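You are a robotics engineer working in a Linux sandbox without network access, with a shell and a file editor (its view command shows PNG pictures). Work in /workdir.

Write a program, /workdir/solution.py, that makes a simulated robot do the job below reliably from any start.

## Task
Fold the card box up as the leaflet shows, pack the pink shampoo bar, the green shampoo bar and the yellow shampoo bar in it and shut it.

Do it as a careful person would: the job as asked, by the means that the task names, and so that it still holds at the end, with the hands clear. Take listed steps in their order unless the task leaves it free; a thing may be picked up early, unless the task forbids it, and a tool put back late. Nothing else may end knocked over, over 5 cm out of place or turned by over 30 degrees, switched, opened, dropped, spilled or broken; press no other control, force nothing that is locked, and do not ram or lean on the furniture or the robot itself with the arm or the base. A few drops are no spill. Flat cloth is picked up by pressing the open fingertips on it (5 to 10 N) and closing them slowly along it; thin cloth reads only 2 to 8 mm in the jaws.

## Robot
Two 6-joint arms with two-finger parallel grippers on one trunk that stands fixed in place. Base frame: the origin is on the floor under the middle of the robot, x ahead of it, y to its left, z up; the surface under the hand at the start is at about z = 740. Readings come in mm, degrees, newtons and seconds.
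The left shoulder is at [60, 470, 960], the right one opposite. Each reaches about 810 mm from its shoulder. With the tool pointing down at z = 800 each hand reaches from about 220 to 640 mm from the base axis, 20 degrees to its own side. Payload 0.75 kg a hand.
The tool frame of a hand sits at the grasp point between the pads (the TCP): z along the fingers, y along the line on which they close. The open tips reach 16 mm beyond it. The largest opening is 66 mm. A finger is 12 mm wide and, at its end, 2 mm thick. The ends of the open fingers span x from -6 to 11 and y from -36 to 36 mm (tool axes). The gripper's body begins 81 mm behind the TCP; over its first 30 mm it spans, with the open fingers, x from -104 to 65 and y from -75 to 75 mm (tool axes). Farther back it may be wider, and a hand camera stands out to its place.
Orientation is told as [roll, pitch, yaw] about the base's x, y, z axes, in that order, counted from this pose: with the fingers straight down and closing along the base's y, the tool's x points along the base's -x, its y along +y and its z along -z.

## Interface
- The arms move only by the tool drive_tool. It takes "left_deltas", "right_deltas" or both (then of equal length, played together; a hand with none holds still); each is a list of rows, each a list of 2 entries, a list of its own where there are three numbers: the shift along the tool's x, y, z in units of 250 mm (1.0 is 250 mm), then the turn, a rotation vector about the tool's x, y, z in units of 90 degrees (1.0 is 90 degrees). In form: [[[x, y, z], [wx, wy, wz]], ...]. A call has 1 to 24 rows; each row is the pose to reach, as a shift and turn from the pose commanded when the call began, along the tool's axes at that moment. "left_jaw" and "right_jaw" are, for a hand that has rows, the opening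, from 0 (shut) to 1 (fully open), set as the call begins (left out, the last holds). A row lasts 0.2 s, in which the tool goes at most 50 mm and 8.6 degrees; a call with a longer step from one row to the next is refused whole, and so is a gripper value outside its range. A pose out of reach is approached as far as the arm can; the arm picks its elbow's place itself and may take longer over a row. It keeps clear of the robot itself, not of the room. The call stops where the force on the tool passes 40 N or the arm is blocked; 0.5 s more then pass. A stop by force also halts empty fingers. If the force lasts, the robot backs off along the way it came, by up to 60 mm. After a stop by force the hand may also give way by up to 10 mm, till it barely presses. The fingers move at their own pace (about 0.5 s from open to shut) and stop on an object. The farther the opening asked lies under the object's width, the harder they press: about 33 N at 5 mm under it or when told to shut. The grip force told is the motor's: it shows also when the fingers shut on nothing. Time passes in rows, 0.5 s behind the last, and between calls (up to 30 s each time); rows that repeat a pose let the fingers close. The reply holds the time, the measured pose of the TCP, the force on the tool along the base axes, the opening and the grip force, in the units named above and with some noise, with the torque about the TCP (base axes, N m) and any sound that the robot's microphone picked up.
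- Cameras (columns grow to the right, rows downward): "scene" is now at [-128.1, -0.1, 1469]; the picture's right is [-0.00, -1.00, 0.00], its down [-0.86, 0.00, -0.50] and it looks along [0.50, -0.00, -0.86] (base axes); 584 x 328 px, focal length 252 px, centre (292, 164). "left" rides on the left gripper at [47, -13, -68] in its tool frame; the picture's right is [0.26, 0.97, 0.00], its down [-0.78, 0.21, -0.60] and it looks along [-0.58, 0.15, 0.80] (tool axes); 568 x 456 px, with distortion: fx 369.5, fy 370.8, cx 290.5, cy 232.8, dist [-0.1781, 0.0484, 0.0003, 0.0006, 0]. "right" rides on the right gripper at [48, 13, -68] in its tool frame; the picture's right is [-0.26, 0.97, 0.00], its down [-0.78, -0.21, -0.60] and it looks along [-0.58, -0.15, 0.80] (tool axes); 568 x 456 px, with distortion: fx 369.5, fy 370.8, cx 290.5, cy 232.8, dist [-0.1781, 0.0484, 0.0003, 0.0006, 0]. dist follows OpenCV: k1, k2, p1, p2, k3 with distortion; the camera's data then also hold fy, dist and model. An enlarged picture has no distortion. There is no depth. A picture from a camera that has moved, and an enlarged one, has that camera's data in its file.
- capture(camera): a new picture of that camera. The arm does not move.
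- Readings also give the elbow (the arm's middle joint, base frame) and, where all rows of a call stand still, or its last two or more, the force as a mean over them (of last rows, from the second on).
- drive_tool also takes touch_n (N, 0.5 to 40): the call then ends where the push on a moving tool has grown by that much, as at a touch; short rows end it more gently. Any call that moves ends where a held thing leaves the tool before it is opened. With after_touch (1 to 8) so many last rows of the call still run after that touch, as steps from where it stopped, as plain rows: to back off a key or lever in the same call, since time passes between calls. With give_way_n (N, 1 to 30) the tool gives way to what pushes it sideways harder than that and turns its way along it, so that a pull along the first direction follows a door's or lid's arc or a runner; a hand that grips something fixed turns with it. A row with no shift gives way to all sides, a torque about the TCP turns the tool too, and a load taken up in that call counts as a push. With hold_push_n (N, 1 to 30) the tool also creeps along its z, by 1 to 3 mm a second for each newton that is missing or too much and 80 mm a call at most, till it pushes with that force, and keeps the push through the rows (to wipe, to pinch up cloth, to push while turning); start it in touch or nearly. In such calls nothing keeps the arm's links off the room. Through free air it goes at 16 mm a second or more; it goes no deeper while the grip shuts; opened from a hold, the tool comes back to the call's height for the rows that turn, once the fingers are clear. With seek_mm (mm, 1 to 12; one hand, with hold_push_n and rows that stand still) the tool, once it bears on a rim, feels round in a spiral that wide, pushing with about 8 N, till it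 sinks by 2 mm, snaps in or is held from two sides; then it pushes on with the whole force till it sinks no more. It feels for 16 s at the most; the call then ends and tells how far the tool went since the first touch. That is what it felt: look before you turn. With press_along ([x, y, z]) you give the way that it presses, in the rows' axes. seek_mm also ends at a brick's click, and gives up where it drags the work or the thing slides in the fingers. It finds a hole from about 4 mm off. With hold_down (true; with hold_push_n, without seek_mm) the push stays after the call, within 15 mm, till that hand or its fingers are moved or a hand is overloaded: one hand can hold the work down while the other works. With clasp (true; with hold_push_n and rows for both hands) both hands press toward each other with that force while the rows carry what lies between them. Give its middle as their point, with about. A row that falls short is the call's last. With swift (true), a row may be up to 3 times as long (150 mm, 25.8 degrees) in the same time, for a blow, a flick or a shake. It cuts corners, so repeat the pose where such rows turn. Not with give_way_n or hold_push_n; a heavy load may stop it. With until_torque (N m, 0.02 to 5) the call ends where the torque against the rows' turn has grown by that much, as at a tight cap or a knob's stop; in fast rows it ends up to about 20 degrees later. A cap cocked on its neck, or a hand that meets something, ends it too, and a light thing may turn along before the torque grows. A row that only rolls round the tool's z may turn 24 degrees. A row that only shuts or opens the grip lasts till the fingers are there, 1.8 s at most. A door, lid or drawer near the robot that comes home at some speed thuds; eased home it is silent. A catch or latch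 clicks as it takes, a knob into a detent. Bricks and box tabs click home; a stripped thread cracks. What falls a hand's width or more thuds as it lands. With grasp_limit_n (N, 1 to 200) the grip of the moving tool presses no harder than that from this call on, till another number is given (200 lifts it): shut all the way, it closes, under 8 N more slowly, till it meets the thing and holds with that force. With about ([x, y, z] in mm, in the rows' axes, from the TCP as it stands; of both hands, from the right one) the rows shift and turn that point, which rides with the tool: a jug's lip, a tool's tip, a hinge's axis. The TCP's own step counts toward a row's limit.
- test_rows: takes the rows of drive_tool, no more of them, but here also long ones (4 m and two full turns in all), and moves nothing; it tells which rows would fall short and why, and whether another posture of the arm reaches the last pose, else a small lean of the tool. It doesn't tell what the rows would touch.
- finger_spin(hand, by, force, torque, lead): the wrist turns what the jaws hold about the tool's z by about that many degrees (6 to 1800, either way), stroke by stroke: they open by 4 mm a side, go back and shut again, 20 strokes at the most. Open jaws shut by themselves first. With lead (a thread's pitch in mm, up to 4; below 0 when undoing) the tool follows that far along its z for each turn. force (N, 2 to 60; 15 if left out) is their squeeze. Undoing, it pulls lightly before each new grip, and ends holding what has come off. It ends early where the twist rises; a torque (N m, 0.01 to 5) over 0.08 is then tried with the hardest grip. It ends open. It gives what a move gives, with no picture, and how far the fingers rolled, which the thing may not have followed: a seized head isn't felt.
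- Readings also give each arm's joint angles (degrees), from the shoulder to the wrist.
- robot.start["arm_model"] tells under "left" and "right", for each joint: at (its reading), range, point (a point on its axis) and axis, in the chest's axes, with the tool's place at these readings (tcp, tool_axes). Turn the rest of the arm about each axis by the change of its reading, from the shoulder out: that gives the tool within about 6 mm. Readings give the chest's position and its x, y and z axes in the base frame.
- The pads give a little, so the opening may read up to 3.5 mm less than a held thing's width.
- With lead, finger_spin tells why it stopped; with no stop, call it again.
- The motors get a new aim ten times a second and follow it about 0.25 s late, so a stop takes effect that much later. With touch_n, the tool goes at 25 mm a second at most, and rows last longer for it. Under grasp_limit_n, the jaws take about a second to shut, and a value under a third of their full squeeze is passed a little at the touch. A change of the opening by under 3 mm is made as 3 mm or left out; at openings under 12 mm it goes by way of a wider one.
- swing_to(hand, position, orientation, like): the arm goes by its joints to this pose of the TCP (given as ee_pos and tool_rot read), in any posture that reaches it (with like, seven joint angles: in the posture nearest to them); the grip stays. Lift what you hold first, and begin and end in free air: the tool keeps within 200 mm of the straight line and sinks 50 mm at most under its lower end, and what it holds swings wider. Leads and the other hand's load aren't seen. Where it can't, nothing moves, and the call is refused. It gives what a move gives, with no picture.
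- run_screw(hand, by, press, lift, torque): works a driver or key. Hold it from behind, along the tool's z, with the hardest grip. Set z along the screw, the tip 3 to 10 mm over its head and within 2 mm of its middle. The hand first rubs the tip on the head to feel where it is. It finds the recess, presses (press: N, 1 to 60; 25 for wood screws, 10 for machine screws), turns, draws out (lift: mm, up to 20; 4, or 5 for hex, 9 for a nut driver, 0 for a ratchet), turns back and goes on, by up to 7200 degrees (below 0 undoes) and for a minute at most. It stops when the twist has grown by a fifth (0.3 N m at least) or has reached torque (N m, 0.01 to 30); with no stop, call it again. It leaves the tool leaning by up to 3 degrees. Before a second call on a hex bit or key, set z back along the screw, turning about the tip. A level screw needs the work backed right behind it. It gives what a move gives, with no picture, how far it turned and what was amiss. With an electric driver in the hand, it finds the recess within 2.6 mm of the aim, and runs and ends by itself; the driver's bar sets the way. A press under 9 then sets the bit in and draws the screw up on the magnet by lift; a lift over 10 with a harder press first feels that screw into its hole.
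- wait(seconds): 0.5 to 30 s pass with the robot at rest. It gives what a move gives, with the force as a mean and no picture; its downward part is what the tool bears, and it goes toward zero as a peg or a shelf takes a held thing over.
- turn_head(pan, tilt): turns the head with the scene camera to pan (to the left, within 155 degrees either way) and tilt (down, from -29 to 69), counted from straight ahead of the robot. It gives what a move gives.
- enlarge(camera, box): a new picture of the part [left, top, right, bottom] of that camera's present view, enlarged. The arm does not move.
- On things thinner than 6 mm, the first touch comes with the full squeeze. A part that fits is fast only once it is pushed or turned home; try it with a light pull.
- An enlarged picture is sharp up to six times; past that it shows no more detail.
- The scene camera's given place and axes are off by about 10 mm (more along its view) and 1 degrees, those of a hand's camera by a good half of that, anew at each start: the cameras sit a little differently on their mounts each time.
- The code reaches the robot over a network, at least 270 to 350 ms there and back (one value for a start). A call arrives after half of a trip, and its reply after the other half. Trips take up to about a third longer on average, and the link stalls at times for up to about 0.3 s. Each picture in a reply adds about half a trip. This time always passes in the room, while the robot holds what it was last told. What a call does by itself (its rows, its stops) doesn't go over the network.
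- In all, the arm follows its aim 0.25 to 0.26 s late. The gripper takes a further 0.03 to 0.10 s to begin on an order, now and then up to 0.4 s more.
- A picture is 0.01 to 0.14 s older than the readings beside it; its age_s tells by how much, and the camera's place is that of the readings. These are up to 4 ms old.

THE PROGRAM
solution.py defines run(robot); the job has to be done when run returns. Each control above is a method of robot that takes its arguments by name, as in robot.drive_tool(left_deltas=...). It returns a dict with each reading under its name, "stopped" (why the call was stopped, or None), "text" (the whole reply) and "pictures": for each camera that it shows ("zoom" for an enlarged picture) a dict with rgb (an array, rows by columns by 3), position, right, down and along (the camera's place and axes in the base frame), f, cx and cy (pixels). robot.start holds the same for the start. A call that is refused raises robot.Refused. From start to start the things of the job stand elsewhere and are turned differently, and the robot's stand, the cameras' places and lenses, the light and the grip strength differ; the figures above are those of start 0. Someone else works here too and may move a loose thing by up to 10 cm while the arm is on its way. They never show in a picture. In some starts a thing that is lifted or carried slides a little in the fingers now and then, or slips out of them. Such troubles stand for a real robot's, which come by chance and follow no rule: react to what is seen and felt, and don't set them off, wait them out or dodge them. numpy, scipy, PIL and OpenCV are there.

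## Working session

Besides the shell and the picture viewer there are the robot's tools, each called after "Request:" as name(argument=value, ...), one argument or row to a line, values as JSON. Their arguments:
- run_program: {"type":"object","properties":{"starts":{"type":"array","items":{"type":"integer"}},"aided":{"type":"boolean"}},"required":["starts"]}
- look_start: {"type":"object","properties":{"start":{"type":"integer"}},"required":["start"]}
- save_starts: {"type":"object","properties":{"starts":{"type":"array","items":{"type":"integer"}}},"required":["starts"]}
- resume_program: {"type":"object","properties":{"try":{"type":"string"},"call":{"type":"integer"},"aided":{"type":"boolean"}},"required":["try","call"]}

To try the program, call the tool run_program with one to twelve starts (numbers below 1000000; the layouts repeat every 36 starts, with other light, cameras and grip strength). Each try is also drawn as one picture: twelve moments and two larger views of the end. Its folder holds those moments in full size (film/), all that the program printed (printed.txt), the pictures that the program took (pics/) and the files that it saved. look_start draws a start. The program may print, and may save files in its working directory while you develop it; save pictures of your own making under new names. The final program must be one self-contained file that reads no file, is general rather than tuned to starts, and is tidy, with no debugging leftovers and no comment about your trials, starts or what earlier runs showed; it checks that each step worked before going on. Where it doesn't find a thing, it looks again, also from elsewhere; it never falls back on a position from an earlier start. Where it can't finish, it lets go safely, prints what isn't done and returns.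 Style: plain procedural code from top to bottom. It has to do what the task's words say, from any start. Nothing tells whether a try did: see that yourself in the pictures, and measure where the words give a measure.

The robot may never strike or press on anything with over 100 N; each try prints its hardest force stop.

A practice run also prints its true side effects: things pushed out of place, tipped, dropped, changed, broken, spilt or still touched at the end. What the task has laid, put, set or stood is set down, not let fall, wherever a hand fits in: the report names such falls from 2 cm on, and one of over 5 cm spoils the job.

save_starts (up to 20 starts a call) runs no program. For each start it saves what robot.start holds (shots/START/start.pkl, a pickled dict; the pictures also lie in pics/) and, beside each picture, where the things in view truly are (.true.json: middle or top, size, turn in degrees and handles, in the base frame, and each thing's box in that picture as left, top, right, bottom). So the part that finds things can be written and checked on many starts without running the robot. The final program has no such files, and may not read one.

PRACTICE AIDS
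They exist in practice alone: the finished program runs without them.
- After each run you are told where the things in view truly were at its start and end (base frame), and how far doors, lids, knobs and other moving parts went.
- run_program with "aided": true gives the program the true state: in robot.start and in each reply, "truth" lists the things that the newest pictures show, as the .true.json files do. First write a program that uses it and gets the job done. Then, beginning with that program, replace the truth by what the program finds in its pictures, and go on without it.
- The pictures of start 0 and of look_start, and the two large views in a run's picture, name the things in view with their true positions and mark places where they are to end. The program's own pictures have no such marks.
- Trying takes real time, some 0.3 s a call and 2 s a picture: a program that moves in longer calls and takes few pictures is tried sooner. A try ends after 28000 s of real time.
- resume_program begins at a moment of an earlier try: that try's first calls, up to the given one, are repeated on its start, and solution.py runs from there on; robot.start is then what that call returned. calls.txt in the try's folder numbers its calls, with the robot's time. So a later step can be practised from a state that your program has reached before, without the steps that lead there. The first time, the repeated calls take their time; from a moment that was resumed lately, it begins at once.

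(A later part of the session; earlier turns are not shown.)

```bash
cd /workdir; cat src/5_front.py
```

```text
# ---------------------------------------------------------------- the front wall and its roll-over

def hook_angle():
    return box.angle['top'] + box.angle['inner']


def scoop(crease, angle, radius, tilt, opening, push):
    """The outer fingertip under a panel at this angle, pushing it on."""
    return (*outer_tip(crease, *HINGE + turned(angle, radius, -CARD / 2), tilt, opening),
            force(crease, *turned(angle, 0, push)))


def bend_hook():
    """Bend the inner wall up against the front wall, so that it will fold inward later."""
    def left_crease():
        return crease_at('left', 25, -118, (0, -1), (1, 0))

    poses = [('left', outer_tip(left_crease(), x, z, -42, 26)) for x, z in ((60, 4), (-10, 45))]
    bring((372, -215), stroke_poses(0, -120, (0, -1), 45, 30) + poses, [WHOLE, (-30, 70, -190, -150, 0),
                                                                   (-50, 100, -240, -150, 12)])
    for _ in range(5):
        look_from_hand('right', (0, -60, 5), tilted(crease_at('right', 0, -120, (0, -1)), 0))
        if hook_angle() > 10:
            break
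        expect(sweep('top', -2, 50))
        stroke(crease_at('right', 0, -120, (0, -1)), 45, hook_angle(), 30, 0)
    else:
        raise Trouble('the inner wall does not lift')
    if hook_angle() < 55:
        lean_on('right', (-15, -94), (0, -1), 38, 15)
        look_from_hand('left', (25, -120, 10), tilted(left_crease(), -42))
        crease = left_crease()
        expect(sweep('top', 0, 96))
        travel('left', outer_tip(crease, 60, 70, -42, 26), jaw=26, grasp_limit_n=200)
        drive('left', [outer_tip(crease, x, 4, -42, 26) for x in (60, 36)])
        drive('left', [scoop(crease, angle, 36, -42, 26, 6) for angle in np.linspace(12, 128, 13)], hold=16)
        drive('left', [outer_tip(crease, x, z, -42, 26) for x, z in ((-10, 45), (20, 55), (60, 70))])
        park('left')
        rise('right', 70)
        look()
    if hook_angle() < 55:
        raise Trouble('the inner wall does not stay bent')


def hook_pinch(crease, wall, hook, radius=24):
    """The pose that pinches the bent inner wall, which points this way, with the front wall at an angle."""
    return inner_tip(crease, *HINGE + turned(wall, 45.1) + turned(hook, radius), hook - 90, 0)


def stand_front_wall(crease):
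    """Get a fingertip under the front wall and push it upright.  Returns the push that this takes."""
    wall, hook = box.angle['front'], hook_angle()
    if wall < 11:
        travel('left', hook_pinch(crease, wall, wall + hook, 85), jaw=34, grasp_limit_n=200)
        go('left', hook_pinch(crease, wall, wall + hook))
        grip('left', 0, 4)
        drive('left', [hook_pinch(crease, a, hook + 30 * a / 45) for a in np.linspace(0, 45, 8)[1:]],
              push=4 * UP, hold=15)
        go('left', hook_pinch(crease, 20, hook + 15))
        grip('left', OPEN)
        wall = 13
    else:
        travel('left', outer_tip(crease, 62, 90, -20, OPEN), jaw=OPEN, grasp_limit_n=200)
    x, z = np.maximum(HINGE + turned(wall - 12, 36), 5)
    drive('left', [outer_tip(crease, 62, z + 20, -20, OPEN), outer_tip(crease, 54, z, -38, OPEN),
                   outer_tip(crease, x, z, -38, OPEN)])
    drive('left', [scoop(crease, a, 33, -38, OPEN, 6) for a in np.linspace(wall + 5, 90, 10)], hold=1)
    push = 6
    for _ in range(3):
        short = tip_place(crease, 1)[0] - CARD / 2
        if short < 1:
            break
        push = min(14, push + max(1.5, .8 * short))
        go('left', outer_tip(crease, 1.5, 34.5, -38, OPEN), push=force(crease, -push, 0), still=True, hold=1)
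    return push


def roll_over(crease, push):
    """With the outer tip against the upright wall, fold the inner wall down with the inner tip and
    squeeze the two together, rocking the hand until the tabs are in their slots."""
    go('left', outer_tip(crease, 1.5, 34, -50, OPEN), push=force(crease, -push, 0))
    go('left', outer_tip(crease, 1.5, 34, -50, 48), push=force(crease, -push, 0), jaw=48, hold=1)
    for bend, z, inward, down in ((80, 32, .8 * push, 2), (95, 31, .6 * push, 4), (110, 29, 3, 7)):
        flat = 6.8 * (bend > 90)
        gap = vec(1.5, z) - (-flat, 46.6) - turned(90 + bend, 37 - flat, -CARD / 2)
        opening = np.hypot(*gap)
        go('left', outer_tip(crease, 1.5, z, heading(gap), opening), push=force(crease, -inward, -down),
           jaw=opening, hold=1, turn=4)
    go('left', outer_tip(crease, 1.5, 26, -2, opening), push=force(crease, -2, -12), hold=1, turn=4)
    closing = ((24, 0, 35), (21, 2, 31), (18, 3, 27), (16, 4, 23), (14, 5, 20))
    drive('left', [outer_tip(crease, 1.5, *step) for step in closing], jaw=0, grasp_limit_n=7, push=-12 * UP, hold=4)
    z = tip_place(crease, 1)[1]
    go('left', outer_tip(crease, 1.5, z, 5, 18), jaw=0, grasp_limit_n=200, push=-6 * UP, hold=3)
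    for _ in range(4):
        opening = max(10, width('left') - 5)
        go('left', outer_tip(crease, 1.5, z, -9, opening), turn=3, hold=1)
        go('left', outer_tip(crease, 1.5, z, 6, opening), turn=3, hold=1, push=-4 * UP)
        if width('left') < 11:
            break
    for x, opening in ((6, 22), (15, 50)):
        go('left', outer_tip(crease, x, 18, 6, opening), jaw=opening, hold=1)
    go('left', outer_tip(crease, 15, 80, -10, 50))


def front_is_rolled():
    look()
    return box.angle['front'] > 83 and hook_angle() > 165


def roll_front():
    """The right hand holds the base while the left one stands the front wall up and rolls it over."""
    def left_crease():
        return crease_at('left', 15, -71.5, (0, -1), (1, 0))

    if front_is_rolled():
        return
    poses = [('left', outer_tip(left_crease(), *step)) for step in ((1.5, 14, 6, 12), (54, 5, -38, OPEN))]
    poses.append(('right', inner_tip(crease_at('right', -15, 40, (0, -1)), 0, CARD, 30, 0)))
    bring((350, -95), poses, [(-102, 102, -128, 290, 0), (-102, 102, -140, 0, 12), (-15, 45, -138, 0, 0),
                              (-20, 50, -182, 0, 12)])
    look_from_hand('right', (-15, 0, 10), tilted(crease_at('right', -15, 40, (0, -1)), 30))
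    lean_on('right', (-15, 40), (0, -1), 30, 16)
    look_from_hand('left', (15, -100, 20), tilted(left_crease(), -20))
    crease = left_crease()
    expect([dict(front=wall, top=top, inner=inner) for wall in range(0, 85, 4)
            for top, inner in ((65, 3), (80, 10), (85, 35), (85, 65))] + [dict(front=89, top=82, inner=97)])
    roll_over(crease, stand_front_wall(crease))
    park('left')
    rise('right', 90)
    if not front_is_rolled():
        raise Trouble('the tabs are not in their slots')


# ---------------------------------------------------------------- wings, flap and back wall

def fold_lid_edges():
    """With the lid still flat on the table, fold its wings square and start the flap."""
    for s in (-1, 1):
        if box.angle['wing', s] < 87:
            bring((385, -130), stroke_poses(92.3 * s, 196, (s, 0), 35.7, 36), [BUILT])
            fold_up(('wing', s), 92.3 * s, 196, (s, 0), 35.7, 87, 36, 4)
    bring((385, -130), stroke_poses(0, 249.6, (0, 1), 36.7, 30), [BUILT])
    fold_up('flap', 0, 249.6, (0, 1), 36.7, 37, 30, 0)


def front_crease():
    return crease_at('left', 0, -68, (0, -1), (1, 0))


def lid_crease():
    return crease_at('right', 0, 71.5, (0, 1))


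def pin_front():
    """Hold the box down by the top of its front wall, with the left hand leaning out of the lid's way."""
    look_from_hand('left', (0, -20, 30), tilted(front_crease(), -40))
    crease = front_crease()
    travel('left', outer_tip(crease, 0, 110, -46, 9), jaw=9, grasp_limit_n=200)
    aim = 0
    for _ in range(3):
        go('left', outer_tip(crease, aim, 55, -46, 9))
        press('left', outer_tip(crease, aim, 48, -46, 9), 12)
        x, z = tip_place(crease, 1)
        if abs(x) < 2 and z > 42:
            break
        aim -= np.clip(x, -5, 5)
    crease.origin = crease.origin + crease.out * aim
    return crease


def unpin_front(crease):
    drive('left', [outer_tip(crease, 8, 56, -40, 0), outer_tip(crease, 80, 95, -40, 0)])


def flap_pinch(crease, back, flap, radius=22):
    """The pose that pinches the flap, which points this way, with back wall and lid raised together."""
    return inner_tip(crease, *HINGE + turned(back, 178) + turned(flap, radius), flap - 90, 0)


def behind_lid(crease, back, lid, push=2, radius=108, opening=OPEN, tilt=-42):
    """The outer fingertip on the outside of the lid, pushing it shut."""
    at = HINGE + turned(back, 45.1) + turned(back + lid, radius, -CARD / 2)
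    return (*outer_tip(crease, *at, tilt, opening), force(crease, *turned(back + lid, 0, push)))


def raise_back_wall():
    """Bend the flap, lift the lid by it and push the back wall upright.  It springs half way back,
    which leaves the box open for packing."""
    poses = [('right', flap_pinch(lid_crease(), 0, 40)), ('right', behind_lid(lid_crease(), 90, 80, 0, 80, 0, -46)[:2]),
             ('right', flap_pinch(lid_crease(), 70, 130)), ('left', outer_tip(front_crease(), 0, 48, -29, 9))]
    poses += [('left', bar_pose(u, lean)) for u, lean in zip(SLOTS, (14, 26, 32))]
    if box.angle['back'] < 15:
        bring((max(330, job.near + 70), -60), poses, [BUILT, (-40, 40, -100, 0, 12)])
    look_from_hand('right', (0, 170, 10), tilted(lid_crease(), -30))
    crease, flap = lid_crease(), box.angle['flap']
    pin = pin_front()
    expect([dict(back=back, lid=lid) for back in range(0, 60, 3) for lid in (0, 6)])
    expect(sweep('flap', 30, 80))
    travel('right', flap_pinch(crease, 0, flap, 80), jaw=34, grasp_limit_n=200)
    go('right', flap_pinch(crease, 0, flap))
    grip('right', 0, 4)
    if width('right') < 1:
        raise Trouble('the flap was missed')
    drive('right', [flap_pinch(crease, 0, a) for a in np.linspace(flap, 104, 8)[1:]], hold=8)
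    drive('right', [flap_pinch(crease, 0, 80)] + [flap_pinch(crease, a, 60 + a) for a in np.linspace(0, 70, 9)], hold=10)
    drive('right', [flap_pinch(crease, 55, 112), flap_pinch(crease, 36, 93)])
    grip('right', OPEN)
    drive('right', [outer_tip(crease, *step, OPEN) for step in ((205, 150, -10), (195, 90, -42), (165, 60, -42))]
          + [behind_lid(crease, 28, 0, 0)])
    drive('right', [behind_lid(crease, a, 10) for a in range(30, 91, 10)] + [behind_lid(crease, 90, 15)], hold=10)
    drive('right', [behind_lid(crease, a, 5) for a in range(80, 29, -10)] + [outer_tip(crease, 200, 90, -42, OPEN)])
    go('right', outer_tip(crease, 230, 190, -20, OPEN))
    unpin_front(pin)
    park('left')
    look()
    if box.angle['back'] < 30:
        raise Trouble('the back wall did not rise')
```

```bash
cd /workdir; cat src/6_pack.py src/7_run.py src/dev.py; cat build.py; cat ed.py
```

```text
# ---------------------------------------------------------------- the shampoo bars

COLOURS = ('pink', 'green', 'yellow')
HUES = {'pink': (.4, -.3), 'green': (-.31, .17), 'yellow': (.08, .62),
        'board': (-.17, -.12), 'label': (-.06, -.15), 'table': (0, 0), 'card': (.09, .1)}
BAR = np.array([(x, y, z) for x, y in [(25, 23), (23, 25), (-23, 25), (-25, 23), (-25, -23), (-23, -25),
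                                      (23, -25), (25, -23)] for z in (1, 21)], float)
SLOTS = (57, 0, -57)
HOLD = 8.


def hue_mask(picture, *names):
    distances = [np.linalg.norm(picture['hue'] - hue, axis=2) for hue in HUES.values()]
    nearest = np.isin(np.argmin(distances, axis=0), [list(HUES).index(name) for name in names])
    return np.uint8(nearest & (picture['layers'][..., 2] > 0))


def on_level(picture, camera, pixels, z):
    """The points at height z that these pixels show."""
    rays = rays_of(picture, pixels) @ camera[1].T
    return camera[0] + rays * (z - camera[0][2]) / np.minimum(rays[..., 2:], -.01)


def in_box(p):
    u, v, _ = (p - box.p) @ rot(UP * box.yaw)
    return abs(u) < 92 and abs(v) < 68


def floor_under(p):
    board = np.linalg.norm(job.obstacles[:, :2] - p[:2], axis=1) < 10
    return TABLE + (CARD if in_box(p) else 8 * board.any())


def find_bar(picture, camera, colour, foot=None):
    """The foot and turn of a bar, from a block fitted to the outline of its colour; or None.
    foot is the height of a bar that does not lie on anything."""
    mask = cv2.morphologyEx(hue_mask(picture, colour), cv2.MORPH_OPEN, np.ones((3, 3)))
    pixels = np.argwhere(mask)[:, ::-1].astype(float)
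    if len(pixels) < 60:
        return None
    points = on_level(picture, camera, pixels, (foot or TABLE) + 22)
    cells = np.int32((points[:, :2] + (0, 800)) / 4).clip(0, 399)
    plan = np.zeros((400, 400), np.uint8)
    plan[cells[:, 0], cells[:, 1]] = 1
    count, groups = cv2.connectedComponents(cv2.dilate(plan, np.ones((7, 7))))
    ways = np.array([(cos(a), sin(a)) for a in range(0, 360, 10)]).T
    bars = []
    for k in range(1, count):
        own = groups[cells[:, 0], cells[:, 1]] == k
        size, middle = np.ptp(points[own, :2], axis=0), points[own].mean(0)
        if size.min() < 25 or size.max() > 115 or not 150 < middle[0] < 760:
            continue
        z, extent = foot or floor_under(middle), (pixels[own] @ ways).max(0) + .5
        scale = np.linalg.norm(middle - camera[0]) / picture['f']

        def misfit(x):
            block = project(picture, camera, (x[0], x[1], z) + BAR @ rot(UP * x[2]).T)
            return ((block @ ways).max(0) - extent) * scale

        for yaw in (0, 30, 60):
            fit = least_squares(misfit, (*middle[:2], yaw), loss='soft_l1', diff_step=1e-4)
            bars.append(SimpleNamespace(p=vec(*fit.x[:2], z), yaw=fit.x[2], error=np.abs(fit.fun).mean()))
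    return min((bar for bar in bars if bar.error < 7), key=lambda bar: bar.error, default=None)


def table_picture():
    return scene_picture(np.array([(440, -200, TABLE), (440, 330, TABLE)]), 230)


def survey():
    """Find the bars and their board, and note how far the table is known to be free."""
    picture = table_picture()
    bars = [find_bar(picture, rig.scene_pose, colour) for colour in COLOURS]
    bars = [bar for bar in bars if bar]
    if not bars:
        raise Trouble('no shampoo bar is in sight')
    y, x = np.mgrid[-200:201:4, -200:201:4]
    points = np.dstack([x, y, 0 * x]) + (*np.mean([bar.p[:2] for bar in bars], axis=0), TABLE + 8)
    mask = sample(hue_mask(picture, 'board', 'label', *COLOURS), project(picture, rig.scene_pose, points))[..., 0]
    mask = cv2.morphologyEx(cv2.morphologyEx(mask, cv2.MORPH_CLOSE, np.ones((3, 3))), cv2.MORPH_OPEN, np.ones((5, 5)))
    _, groups = cv2.connectedComponents(mask)
    under = [groups.flat[np.linalg.norm(points - bar.p, axis=2).argmin()] for bar in bars]
    board = points[np.isin(groups, under) & (mask > 0) & (np.hypot(x, y) < 185)]
    tops = [bar.p + BAR[1::2] @ rot(UP * bar.yaw).T + 8 * UP for bar in bars]
    job.obstacles = np.vstack([board[::3], *tops])


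def grasp_axes(toward, lean):
    """The tool's axes, leaning about the line on which it closes, with the camera on the low side."""
    return axes(toward * sin(lean) - UP * cos(lean), np.cross(UP, toward))


def bar_pose(u, lean, height=0):
    """The pose that holds a bar over its place, leaning no more than the near side and bars allow."""
    allowed = min(lean, 20 if u > 30 else 32)
    height += 25 * sin(lean - allowed)
    return tips_at(on_box(u, 0, CARD + HOLD + height), grasp_axes(along_box(-1, 0), allowed))


def plan_grasp(bar, u):
    """The least lean at which the left hand reaches both a bar and its place, and the grasp."""
    ways = []
    for lean, k in itertools.product(range(0, 45, 4), range(4)):
        toward = rot(UP * (bar.yaw + 90 * k)) @ (1, 0, 0)
        grasp = tips_at(bar.p + HOLD * UP, grasp_axes(toward, lean))
        room = min(4, leeway('left', *grasp), leeway('left', *bar_pose(u, lean)))
        if not in_box(bar.p) or abs(toward @ along_box(1, 0)) > .7:
            ways.append((20 * room - lean + 10 * toward @ unit(bar.p - SHOULDER['left']), lean, grasp))
    return max(ways, key=lambda way: way[0])[1:]


def locate_bar(colour):
    """Find a bar from the head, or else from the left hand."""
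    for hand in HANDS:
        park(hand)
    bar = find_bar(table_picture(), rig.scene_pose, colour)
    for target in (box.p, vec(300, 120, TABLE), vec(480, 150, TABLE), vec(380, 350, TABLE)):
        if not bar:
            R = rot(UP * heading(target - SHOULDER['left'])) @ DOWN
            bar = find_bar(*glance('left', target, R, 300), colour)
    if not bar:
        raise Trouble(f'the {colour} bar is not in sight')
    return bar


def bar_in_fingers(colour):
    """Where a bar is, seen from the left fingertips, if it is between them."""
    tips = fingertip('left')
    bar = find_bar(*look_now('left'), colour, max(tips[2] - HOLD, floor_under(tips)))
    return bar and (bar.p - tips) * (1, 1, 0)


def take_bar(colour, bar, u):
    """Grip a bar by its sides.  Returns the hand's lean, or None if the bar is not where it was."""
    bar = find_bar(*glance('left', bar.p, plan_grasp(bar, u)[1][1], 230), colour)
    if not bar:
        return None
    lean, (p, R) = plan_grasp(bar, u)
    travel('left', (p - 70 * R[:, 2], R), jaw=OPEN, grasp_limit_n=15)
    go('left', (p, R), step=20, hold=1)
    offset = bar_in_fingers(colour)
    if offset is not None and np.linalg.norm(offset) < 9:
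        grip('left', 0, 6)
        if 44 < width('left') < 54:
            return lean
    return None


def place_bar(colour, u, lean):
    """Carry a held bar low over the table, lift it over the wall and set it down in the box."""
    p, R = arms['left'].aim
    over, R_over = bar_pose(u, lean, 52)
    go('left', (p + 30 * R[:, 2] / R[2, 2], R))
    if not in_box(p):
        before = over + along_box(0, -120)
        if (p - before) @ along_box(0, -1) > 0:
            travel('left', (vec(*before[:2], p[2] + 30), R_over))
        go('left', (vec(*arms['left'].aim[0][:2], over[2]), arms['left'].aim[1]))
        if width('left') < 40:
            return
        travel('left', (over, R_over))
    go('left', bar_pose(u, lean, 28), hold=1)
    if width('left') < 40:
        return
    offset = bar_in_fingers(colour)
    shift = arms['left'].aim[0] - pose('left')[0] - (0 if offset is None else offset)
    shift = along_box(np.clip(shift @ along_box(1, 0), -25, 25), 0)
    drive('left', [(bar_pose(u, lean, height)[0] + shift, R_over) for height in (28, 14, 0)], push=-UP, step=12, hold=1)


def pack_bars():
    """Pack the bars in a row, each the farther from the robot the farther it lay."""
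    if not job.slots:
        far = sorted(COLOURS, key=lambda colour: np.linalg.norm(locate_bar(colour).p - SHOULDER['left']))
        job.slots = dict(zip(far, SLOTS))
    for colour, u in job.slots.items():
        for _ in range(6):
            bar = locate_bar(colour)
            park('left')
            look()
            offset = (bar.p - on_box(u, 0, 0)) @ rot(UP * box.yaw)
            if abs(offset[0]) < 9 and abs(offset[1]) < 25:
                break
            look_from_hand('left', (0, 0, 20), grasp_axes(along_box(-1, 0), 20))
            lean = take_bar(colour, bar, u)
            if lean is not None:
                place_bar(colour, u, lean)
                grip('left', 60)
            rise('left', 90)
        else:
            raise Trouble(f'the {colour} bar is not in the box')


# ---------------------------------------------------------------- shutting the lid

def lid_angle(crease):
    """The lid's angle, from the place of the fingertip that bears on it."""
    return heading(tip_place(crease, 1) - (0, 46.6)) % 360 - 90


def is_shut():
    look()
    return box.angle['back'] > 82 and box.angle['back'] + box.angle['lid'] > 175


def shut_lid():
    """The right hand brings the lid over.  The left one holds the front wall and, with its upper
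    finger, turns the flap in behind it."""
    if is_shut():
        return
    pin, crease, back = pin_front(), lid_crease(), box.angle['back']
    expect([dict(back=back, lid=lid, flap=60) for back in range(30, 90, 6) for lid in range(0, 85, 6)]
           + [dict(back=88, lid=lid, flap=85) for lid in range(86, 100, 2)])
    travel('right', outer_tip(crease, 230, 190, -20, OPEN), jaw=OPEN, grasp_limit_n=200)
    drive('right', [outer_tip(crease, 200, 90, -42, OPEN), behind_lid(crease, back - 10, 0, 0)])
    drive('right', [behind_lid(crease, a, 10) for a in np.linspace(back - 5, 90, 6)]
          + [behind_lid(crease, 90, lid, 2, radius) for lid, radius in ((20, 102), (30, 94), (40, 86))], hold=1)
    drive('right', [behind_lid(crease, 90, 40, 2, 84, opening, -46) for opening in (44, 22, 0)], jaw=0, hold=1)
    drive('right', [behind_lid(crease, 90, lid, 2, 80, 0, -46) for lid in (50, 57, 63)], hold=1)
    holding = force(pin, -5, -12)
    drive('left', [outer_tip(pin, 0, 48, -tilt, 9) for tilt in (40, 34, 29)], push=holding)
    for lid, push in ((68, 3), (74, 4), (78, 5)):
        go('right', behind_lid(crease, 90, lid, push, 80, 0, -46))
    stalled = lid_angle(crease)
    for opening, tilt in ((13, 34), (17, 38), (22, 41)):
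        go('left', outer_tip(pin, 0, 48, -tilt, opening), jaw=opening, push=holding, hold=1)
        if lid_angle(crease) > max(78, stalled + 3):
            break
    go('left', outer_tip(pin, 0, 48, -40, 0), jaw=0, push=-8 * UP)
    unpin_front(pin)
    park('left')
    drive('right', [behind_lid(crease, 90, 84, 5, 80, 0, -46), behind_lid(crease, 90, 90, 6, 80, 0, -46)], hold=15)
    for by in (10, 30, 80):
        rise('right', by)
    park('right')
    call('wait', seconds=5)
    if not is_shut():
        raise Trouble('the lid does not stay shut')


# ---------------------------------------------------------------- the job

def get_ready():
    for hand in HANDS:
        settle(hand)
        park(hand)
    calibrate()
    x = corners(box.p, box.yaw)[:, 0]
    job.near, job.far = x.min(), max(512, x.max() + 12)
    survey()


def let_go():
    """Open both hands and draw them back."""
    for hand in HANDS:
        for _ in range(3):
            try:
                p, R = pose(hand)
                if p[2] < TABLE + 220:
                    go(hand, (p, R), jaw=min(OPEN, width(hand) + 14), hold=2)
                    drive(hand, [(p - 35 * R[:, 2], R), (p - 35 * R[:, 2] + 50 * UP, R)])
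                settle(hand)
                park(hand)
                break
            except Trouble:
                restart(hand, read_pose(hand))


STEPS = [('find the box and the bars', get_ready), ('raise the sides', raise_sides), ('fold the ears in', fold_ears),
         ('bend the inner wall', bend_hook), ('roll the front wall over', roll_front),
         ('fold the wings and the flap', fold_lid_edges), ('raise the back wall', raise_back_wall),
         ('pack the bars', pack_bars), ('shut the lid', shut_lid)]


def run(robot):
    warnings.filterwarnings('ignore', 'Gimbal lock')
    rig.robot, rig.reading = robot, dict(robot.start)
    for k, (what, step) in enumerate(STEPS):
        for _ in range(3):
            try:
                step()
                break
            except Trouble as trouble:
                print(f'Trying to {what}: {trouble}.')
                let_go()
        else:
            print('Not done: ' + ', '.join(what for what, _ in STEPS[k:]) + '.')
            return
    print('The box is folded, packed and shut.')


# ================= development only
import pickle, copy, base64, zlib, traceback
np.set_printoptions(precision=1,suppress=True,linewidth=200)
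D=SimpleNamespace(n=0,log=[],T={},fresh={},bars=[],out=[],cheat=False,resume=None,last=99,tries=3)
TN={'front':'front wall','top':'wall top','inner':'inner wall','back':'back wall','lid':'lid','flap':'lid flap'}
SN={'front':'F','top':'T','inner':'I','back':'B','lid':'L','flap':'P'}
for _s,_n in ((1,'right'),(-1,'left')):
    TN.update({('side',_s):_n+' side',('wing',_s):_n+' lid wing',('front ear',_s):_n+' front ear',('back ear',_s):_n+' back ear'})
    SN.update({(k,_s):v+'+-'[_s<0] for k,v in (('side','s'),('wing','w'),('front ear','f'),('back ear','b'))})
def dp(*a): D.out.append('%3d %4.0fs '%(D.n,rig.reading.get('t',0))+' '.join(('%.1f'%x if isinstance(x,float) else str(x)) for x in a))
def _truth(r):
    if r.get('truth'):
        D.fresh={t['name'].replace('card box ',''):t for t in r['truth']}; D.T.update(D.fresh)
        D.bars=[t for t in r['truth'] if t['name']=='shampoo bar']
def _state(): return copy.deepcopy(dict(box=vars(box),arms={h:vars(a) for h,a in arms.items()},scene_pose=rig.scene_pose,job=vars(job),rig={k:v for k,v in vars(rig).items() if k not in('robot','reading','scene')},
    scene=rig.scene and {k:(v.shape if k=='rgb' else v) for k,v in rig.scene.items()}))
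def _reading(): return {k:v for k,v in rig.reading.items() if k not in('pictures','text','truth','arm_model')}
_call=call
def call(control,**a):
    D.n+=1
    try: r=_call(control,**a)
    except Trouble as e:
        D.n-=1; dp('REFUSED',str(e)[:150]); raise
    _truth(r)
    if r.get('stopped'): dp('   STOP',r['stopped'][:110])
    for l in r['text'].splitlines():
        if 'heard' in l: dp('   SOUND',l[:80])
    if control in('capture','enlarge'):
        D.log.append(dict(kind='pic',n=D.n,cam=a['camera'] if control=='capture' else 'zoom',state=_state(),T=copy.deepcopy(D.T),fresh=list(D.fresh),bars=D.bars,reading=_reading()))
    return r
_drive=drive
def drive(hand,path,**k):
    _drive(hand,path,**k); a=arms[hand]
    fr=traceback.extract_stack(limit=6)[:-1]; who=next((f'{f.name}:{f.lineno}' for f in fr[::-1] if f.name not in('go','drive','grip','rise','press','travel','park')),'')
    D.log.append(dict(kind='move',n=D.n,who=who,hand=hand,sent=a.sent,aim=a.aim,q=a.q,way=a.way,read=read_joints(hand),offset=a.offset,push=path[-1][2] if len(path[-1])>2 else k.get('push',NO_PUSH),w=width(hand),f=rig.reading[hand+'_finger_force'],F=rig.reading[hand+'_contact_force'],t=rig.reading['t'],now={n:t.get('now') for n,t in D.fresh.items() if 'now' in t},box=D.T.get('card box'),bars=D.bars,est=(box.p,box.yaw),jaw=k.get('jaw')))
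def tnow(n): return D.fresh.get(TN[n],{}).get('now',np.nan)
_observe=observe
def observe(picture,camera,camera_spread,reach):
    D.log[-1]['observe']=copy.deepcopy((camera,camera_spread,reach)); doubted=[n for o in box.unsure for n in o]
    ok=_observe(picture,camera,camera_spread,reach); b=D.T.get('card box'); left=[n for o in box.unsure for n in o]
    s='OBS %s %s'%(picture.get('hand','head'),'ok' if ok else 'FAIL')
    if b:
        e=(box.p-b['centre'])@rot(UP*box.yaw); s+=' %.0f %.0f %.1f at %d,%d,%d'%(e[0],e[1],wrap(box.yaw-b['yaw']),*b['centre'][:2],b['yaw']%360)
        for n in NAMES[1:]:
            t=tnow(n)
            if n in doubted or abs(t-box.angle[n])>4: s+=' %s %.0f/%.0f'%(SN[n],box.angle[n],t)+'?'*(n in left)
        if D.cheat:
            for n in NAMES[1:]:
                if abs(tnow(n)-box.angle[n])>6 and n not in left: box.angle[n]=tnow(n); s+=' CHEAT'+SN[n]
            if not ok and reach>50 or ok and np.hypot(*e[:2])>12: box.p,box.yaw=vec(*b['centre'][:2],TABLE),b['yaw']; ok=True; s+=' CHEAT'
    else: s+=' at %d,%d,%d'%(*box.p[:2],box.yaw%360)+''.join(' %s %.0f'%(SN[n],box.angle[n])+'?'*(n in left) for n in doubted)
    dp(s); return ok
_find_bar=find_bar
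def find_bar(picture,camera,colour,foot=None):
    D.log[-1].setdefault('find',[]).append((camera,colour,foot)); b=_find_bar(picture,camera,colour,foot)
    s='BAR %s %s'%(picture.get('hand','head'),colour)
    if b:
        s+=' at %d,%d,%d e%.1f'%(*b.p,b.error)
        if D.bars: t=min(D.bars,key=lambda t:np.linalg.norm(b.p-t['centre'])); s+=' off %s %.0f tilt %s'%((b.p+11*UP-t['centre']).round(),(b.yaw-t['yaw']+45)%90-45,t.get('tilt'))
    dp(s); return b
def _mark(name):
    f=globals()[name]
    def g(*a,**k):
        dp('>',name,*[x for x in a if isinstance(x,(int,float,str,tuple))]+[x for x in a if isinstance(x,np.ndarray) and x.shape==(3,)]); return f(*a,**k)
    globals()[name]=g
for _n in 'drag carry turn_ear stand_front_wall roll_over pin_front take_bar place_bar let_go'.split(): _mark(_n)
def _wrap(k,what,step):
    def g():
        D.log.append(dict(kind='step',k=k,n=D.n,state=_state(),reading=_reading(),T=copy.deepcopy(D.T))); dp('==== STEP',k,what)
        try: step()
        except Trouble as e:
            dp('TROUBLE',e,[f'{f.name}:{f.lineno}' for f in traceback.extract_tb(e.__traceback__)[1:]]); D.tries-=1
            if D.tries<=0: raise SystemExit
            raise
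    return what,g
_run=run
def run(robot):
    _truth(robot.start); first=0
    if D.resume:
        e=pickle.loads(zlib.decompress(base64.b64decode(D.resume))); st=e['state']; first,D.n=e['k'],e['n']
        vars(box).update(st['box']); vars(job).update(st['job']); vars(rig).update(st['rig'])
        rig.scene={k:(np.zeros(v,np.uint8) if k=='rgb' else v) for k,v in st['scene'].items()}
        for h in HANDS: vars(arms[h]).update(st['arms'][h])
        robot.start.update({k:v for k,v in e['reading'].items() if k not in robot.start}); D.T={**e['T'],**D.T}
    STEPS[:]=[_wrap(k,*s) for k,s in enumerate(STEPS)][first:D.last+1]
    try: _run(robot)
    except SystemExit: print('gave up (dev)')
    except Exception: dp(traceback.format_exc()[-900:]); print('EXCEPTION',traceback.format_exc()[-300:])
    finally:
        D.log.append(dict(kind='step',k=min(D.last,8)+1,n=D.n,state=_state(),reading=_reading(),T=copy.deepcopy(D.T)))
        dp('END',' '.join('%s %.0f'%(SN[n],D.T.get(TN[n],{}).get('now',np.nan)) for n in NAMES[1:]))
        pickle.dump(D.log,open('log.pkl','wb')); open('dbg.txt','w').write('\n'.join(D.out)+'\n')
import sys,glob,pickle,zlib,base64
# build.py -> final program;  build.py [xN] dev [cheat] [last=K] [tries=N] [from=RUN:K] -> with dev hooks
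s=''.join(open(f).read() for f in sorted(glob.glob('src/[0-9]_*.py')))
for f in sys.argv[1:]:
    if f=='cheat': s+='D.cheat=True\n'
    elif f.startswith('from='):
        r,k=f[5:].split(':'); r=glob.glob(f'runs/{r}*')[0]
        e=[e for e in pickle.load(open(r+'/log.pkl','rb')) if e['kind']=='step' and e['k']==int(k)][0]
        s+='D.resume=%r\n'%base64.b64encode(zlib.compress(pickle.dumps(e))); print('resume',r[5:],'call',e['n'])
    elif '=' in f: s+='D.'+f+'\n'
    else: s+=open('src/%s.py'%f).read()
open('solution.py','w').write(s); compile(s,'solution.py','exec'); print(s.count('\n'),'lines')
def edit(f,*pairs):
    "pairs: (old,new) or (from,upto,new)"
    s=open('/workdir/src/'+f).read()
    for p in pairs:
        if len(p)==3:
            assert s.count(p[0])==1,(f,p[0],s.count(p[0]))
            a=s.index(p[0]); b=s.index(p[1],a) if p[1] else len(s); s=s[:a]+p[2]+s[b:]
        else:
            assert s.count(p[0])==1,(f,p[0],s.count(p[0])); s=s.replace(*p)
    open('/workdir/src/'+f,'w').write(s)
```

```bash
cd /workdir; cat dbg.py mv.py v2.py
```

```text
"dbg.py RUN_start [from-step [to-step]]: compact log"
import sys,glob,re
for f in sorted(glob.glob(f'runs/{sys.argv[1]}*/dbg.txt')):
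    lo,hi=(list(map(int,sys.argv[2:]))+[0,9][len(sys.argv)-2:]); k=-1; out=[]; print('#####',f[5:-8])
    for l in open(f):
        m=re.search(r'==== STEP (\d)',l)
        if m: k=int(m[1])
        if not lo<=k<=hi: continue
        n=l[:3].strip(); t=l[10:].strip()
        if m: out.append('\n[%d@%s %s]'%(k,n,l[4:9].strip())); continue
        t=re.sub(r' at \d+,-?\d+,\d+(?= |$)','',t) if t.startswith('OBS') else t
        t=t.replace('OBS right','R').replace('OBS left','L').replace('OBS head','H').replace(' ok','').replace('stopped in ','').replace('; the commanded pose is now the measured one','').replace('the held thing left the tool','left').replace('> turn_ear ','').replace('the force on the tool passed its limit','force')
        t=re.sub(r'\(the readings.*?(\)|$)','',t); t=re.sub(r' +',' ',t)
        out.append((n+':' if re.search(r'FAIL|CHEAT|STOP|TROUB|\?|REFUS',t) else '')+t+' |')
    print(*out)
"mv.py RUN n0 n1 [names]: moves with tip place in the true box frame"
from vt import *
SN={'front':'F','top':'T','inner':'I','back':'B','lid':'L','flap':'P'}
for s in (1,-1): SN.update({(k,s):v+'+-'[s<0] for k,v in (('side','s'),('wing','w'),('front ear','f'),('back ear','b'))})
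L=pickle.load(open(glob.glob(f'runs/{sys.argv[1]}*')[0]+'/log.pkl','rb')); a,b=map(int,sys.argv[2:4]); want=sys.argv[4:]
for e in L:
    if e['kind']=='move' and a<=e['n']<=b:
        p,R=forward(e['hand'],e['read']+e['offset'])[:2]; B=rot(UP*e['est'][1]); tip=(p+TIP*R[:,2]-e['est'][0])@B; err=(p-e['aim'][0])@B
        s='%d %s %-16s tip %4.0f %4.0f %5.1f err %3.0f %3.0f %4.1f w %4.1f f %2.0f'%(e['n'],e['hand'][0],e['who'].split(':')[0][:11]+':'+e['who'].split(':')[-1],*tip,*err,e['w'],e['f'])
        for n in NAMES[1:]:
            if SN[n] in want: s+=' %s %.0f'%(SN[n],e['now'].get(TN[n],np.nan))
        if 'box' in want and e['box']: s+=' box %.0f %.0f %.0f'%(*((vec(*e['box']['centre'])-e['est'][0])@B)[:2],wrap(e['box']['yaw']-e['est'][1]))+' t%d'%e['box']['tilt']
        if 'bar' in want and e['bars']:
            t=min(e['bars'],key=lambda t:np.linalg.norm(t['centre']-p)); s+=' bar-tip %s tilt %s'%((((t['centre']-p-TIP*R[:,2])@B).round()),t.get('tilt'))
        print(s)
"v2.py RUN.. [-h head only] [-c hands only] [-a all] [-q summary] [NAME=value]: repeat all observations against truth"
import vt
from vt import *
from multiprocessing import Pool
SN={'front':'F','top':'T','inner':'I','back':'B','lid':'L','flap':'P'}
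for s in (1,-1): SN.update({(k,s):v+'+-'[s<0] for k,v in (('side','s'),('wing','w'),('front ear','f'),('back ear','b'))})
for a in sys.argv[1:]:
    if '=' in a: exec(a,vt.__dict__)
def one(run):
    L=runlog(run); E={}; t0=time.time(); out=[]; txt=[]
    for e in L:
        if e['kind']!='pic' or 'observe' not in e or ('-h' in sys.argv and e['cam']!='zoom') or ('-c' in sys.argv and e['cam']=='zoom'): continue
        p,yaw,ang=true_state(e); fresh={n for n in NAMES[1:] if TN[n] in e['fresh']}; st=e['state']['box']
        doubted=[n for o in st['unsure'] for n in o]
        for n in fresh:
            if n not in doubted: st['angle'][n]=ang[n]
        q,ok,fits=reobserve(run,e); f=fits[-1]; left=[n for o in box.unsure for n in o]
        if not f: out.append((e['n'],e['cam'],None,'no fit',1,{})); continue
        d=np.r_[(f.p-p)[:2],wrap(f.yaw-yaw)]
        if ok: E.setdefault(e['cam'],[]).append(d)
        da={n:(f.angle[n]-ang[n],n in left) for n in fresh if n in doubted}
        out.append((e['n'],e['cam'],d,'%sq%.2f '%('' if ok else 'FAIL ',f.quality)+' '.join('%s %.0f/%.0f'%(SN[n],f.angle[n],ang[n])+'?'*(n in left) for n in da),not ok or any(abs(x)>3.5 and not u for x,u in da.values()) or ('-u' in sys.argv and any(u for x,u in da.values())),da))
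    M={c:np.median(v,0) for c,v in E.items()}
    txt.append(run+' %.1fs '%((time.time()-t0)/max(1,len(out)))+' '.join('%s n%d %s sd%s'%(c,len(v),M[c],np.std(v,0)) for c,v in E.items()))
    bad=['%d%s %s %s'%(o[0],o[1][0],o[2]-M.get(o[1],0) if o[2] is not None and np.abs(o[2]-M.get(o[1],0)).max()>3.5 else '',o[3]) for o in out if o[2] is None or o[4] or np.abs(o[2]-M.get(o[1],0)).max()>3.5 or '-a' in sys.argv]
    return txt[0]+'\n    '+' | '.join(bad),[(o[1]=='zoom',x,u) for o in out for x,u in o[5].values()],sum(o[2] is None or 'FAIL' in o[3] for o in out)
runs=sorted(os.path.basename(r) for a in sys.argv[1:] if a[0].isdigit() for r in glob.glob(f'runs/{a}*'))
cv2.setNumThreads(1)
with Pool(2) as P: R=P.map(one,runs,1)
if '-q' not in sys.argv:
    for r in R: print(r[0])
A=np.array([x for r in R for x in r[1]],float)
for h in (1,0):
    a=A[A[:,0]==h]; s=a[a[:,2]==0]
    if len(a): print('head' if h else 'hand','n',len(a),'sure',len(s),'median|e| %.1f'%np.median(abs(s[:,1])),'>3.5:',(abs(s[:,1])>3.5).sum(),'>8:',(abs(s[:,1])>8).sum(),'| unsure wrong>8:',(abs(a[a[:,2]==1,1])>8).sum(),end='   ')
print('fails',sum(r[2] for r in R))
```

```bash
cd /workdir; export OMP_NUM_THREADS=1 OPENBLAS_NUM_THREADS=1; python3 dbg.py 083_start12 7 7; nproc; free -g
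```

```text
##### 083_start12

[7@705 1550s] BAR head pink at 520,228,748 e1.8 off [-4. -1. 0.] -3 tilt 0 | BAR head green at 432,213,748 e1.1 off [-3. -1. 0.] -1 tilt 0 | BAR head yellow at 343,198,748 e2.7 off [-3. -2. 0.] 1 tilt 0 | BAR head yellow at 343,198,748 e2.8 off [-4. -1. 0.] 1 tilt 0 | H 4 1 0.4 B 32/36 L 5/1 b- 86/91 | L 6 1 0.4 L 5/1 | > take_bar yellow 57 | BAR left yellow at 342,197,748 e1.3 off [-5. -3. 0.] 0 tilt 0 | BAR left yellow at 342,198,748 e0.8 off [-4. -1. 0.] 0 tilt 0 | > place_bar yellow 57 0 | BAR left yellow | BAR head yellow at 290,-60,743 e3.1 off [-1. -1. 0.] 2 tilt 0 | H 5 1 0.4 B 31/36 L 6/1 b- 85/91 | BAR head green at 432,213,748 e1.1 off [-4. -1. 0.] -0 tilt 0 | 735:H 4 1 0.4 B 30/36 L 7/1 b- 85/91 CHEATL | L 6 1 0.4 | > take_bar green 0 | BAR left green at 441,217,748 e3.0 off [5. 2. 0.] -1 tilt 0 | BAR left green at 432,214,748 e0.6 off [-4. -0. 0.] -0 tilt 0 | BAR head green at 432,214,748 e1.2 off [-4. -1. 0.] -1 tilt 0 | H 4 1 0.4 B 32/36 L 5/1 b- 86/91 | L 7 1 0.3 L 5/1 | > take_bar green 0 | BAR left green at 440,216,748 e2.8 off [4. 2. 0.] -0 tilt 0 | BAR left green at 431,214,748 e0.6 off [-4. -0. 0.] -1 tilt 0 | BAR head green at 432,213,748 e1.1 off [-4. -1. 0.] -1 tilt 0 | H 5 1 0.4 B 32/36 L 5/1 b- 85/91 | L 6 1 0.4 L 5/1 | > take_bar green 0 | BAR left green at 441,217,748 e3.2 off [5. 2. 0.] -2 tilt 0 | BAR left green at 431,214,748 e0.6 off [-4. -1. 0.] -0 tilt 0 | BAR head green at 431,213,748 e1.0 off [-4. -1. 0.] -0 tilt 0 | 774:H 5 1 0.4 B 31/36 L 6/1 b- 85/91 CHEATb- | L 7 1 0.5 L 6/1 | > take_bar green 0 | BAR left green at 440,216,748 e2.9 off [4. 2. 0.] -2 tilt 0 | BAR left green at 431,214,748 e0.6 off [-4. -0. 0.] -1 tilt 0 | BAR head green at 432,213,748 e1.2 off [-4. -1. 0.] -0 tilt 0 | 787:H 4 1 0.4 B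 29/36 L 9/1 b- 86/91 CHEATB CHEATL | L 7 1 0.2 | > take_bar green 0 | BAR left green at 440,217,748 e3.0 off [5. 2. 0.] -1 tilt 0 | BAR left green at 431,214,748 e0.6 off [-4. -1. 0.] -0 tilt 0 | BAR head green at 432,213,748 e1.0 off [-4. -1. 0.] -0 tilt 0 | 800:H 4 1 0.4 B 31/36 L 6/1 b- 85/91 CHEATb- | L 6 1 0.5 L 6/1 | > take_bar green 0 | BAR left green at 440,216,748 e3.0 off [5. 2. 0.] -0 tilt 0 | BAR left green at 431,214,748 e0.6 off [-4. -0. 0.] -1 tilt 0 | 809:TROUBLE the green bar is not in the box ['pack_bars:1645'] | > let_go | 
[7@815 1744s] BAR head yellow at 291,-60,743 e3.0 off [-1. -1. 0.] 2 tilt 0 | H 4 1 0.4 B 32/36 L 5/1 b- 86/91 | BAR head green at 431,214,748 e1.1 off [-4. -1. 0.] -0 tilt 0 | 819:H 4 1 0.4 B 30/36 L 7/1 b- 85/91 CHEATL | L 7 1 0.4 | > take_bar green 0 | BAR left green at 440,217,748 e3.1 off [5. 2. 0.] -1 tilt 0 | BAR left green at 431,214,748 e0.7 off [-4. -0. 0.] -0 tilt 0 | BAR head green at 432,213,748 e1.1 off [-4. -1. 0.] -0 tilt 0 | H 5 1 0.4 b- 86/91 | L 7 1 0.4 | > take_bar green 0 | BAR left green at 441,217,748 e3.2 off [5. 2. 0.] -2 tilt 0 | BAR left green at 432,214,748 e0.6 off [-4. -1. 0.] -0 tilt 0 | BAR head green at 432,213,748 e1.1 off [-4. -1. 0.] -1 tilt 0 | 845:H 4 1 0.4 B 31/36 L 6/1 b- 85/91 CHEATb- | 848:L FAIL 4 1 0.4 B 31/36 L 6/1 | L 7 1 0.4 L 6/1 | > take_bar green 0 | BAR left green at 440,216,748 e3.0 off [4. 2. 0.] -1 tilt 0 | BAR left green at 431,214,748 e0.7 off [-4. -0. 0.] -1 tilt 0 | > place_bar green 0 8 | BAR left green at 332,-64,771 e0.6 off [-4. -1. -2.] 0 tilt 0 | BAR head green at 348,-63,743 e3.1 off [ 0. -2. 0.] 1 tilt 0 | 874:H 4 1 0.4 B 31/36 L 6/1 b- 85/91 CHEATb- | BAR head pink at 520,228,748 e1.6 off [-4. -1. 0.] -3 tilt 0 | 876:H 4 1 0.4 B 30/36 L 7/1 b- 86/91 CHEATL | L 7 1 0.4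 | > take_bar pink -57 | BAR left pink at 521,230,748 e0.9 off [-4. 1. 0.] 0 tilt 0 | BAR left pink at 521,230,748 e0.4 off [-3. 0. 0.] 1 tilt 0 | > place_bar pink -57 28 | BAR left pink at 396,-61,766 e0.3 off [-2. -0. -1.] 1 tilt 1 | BAR head pink at 402,-66,743 e2.1 off [ 0. -1. 0.] 2 tilt 0 | H 4 1 0.4 b- 87/91 |
1
               total        used        free      shared  buff/cache   available
Mem:               3           0           3           0           0           3
Swap:              0           0           0
```

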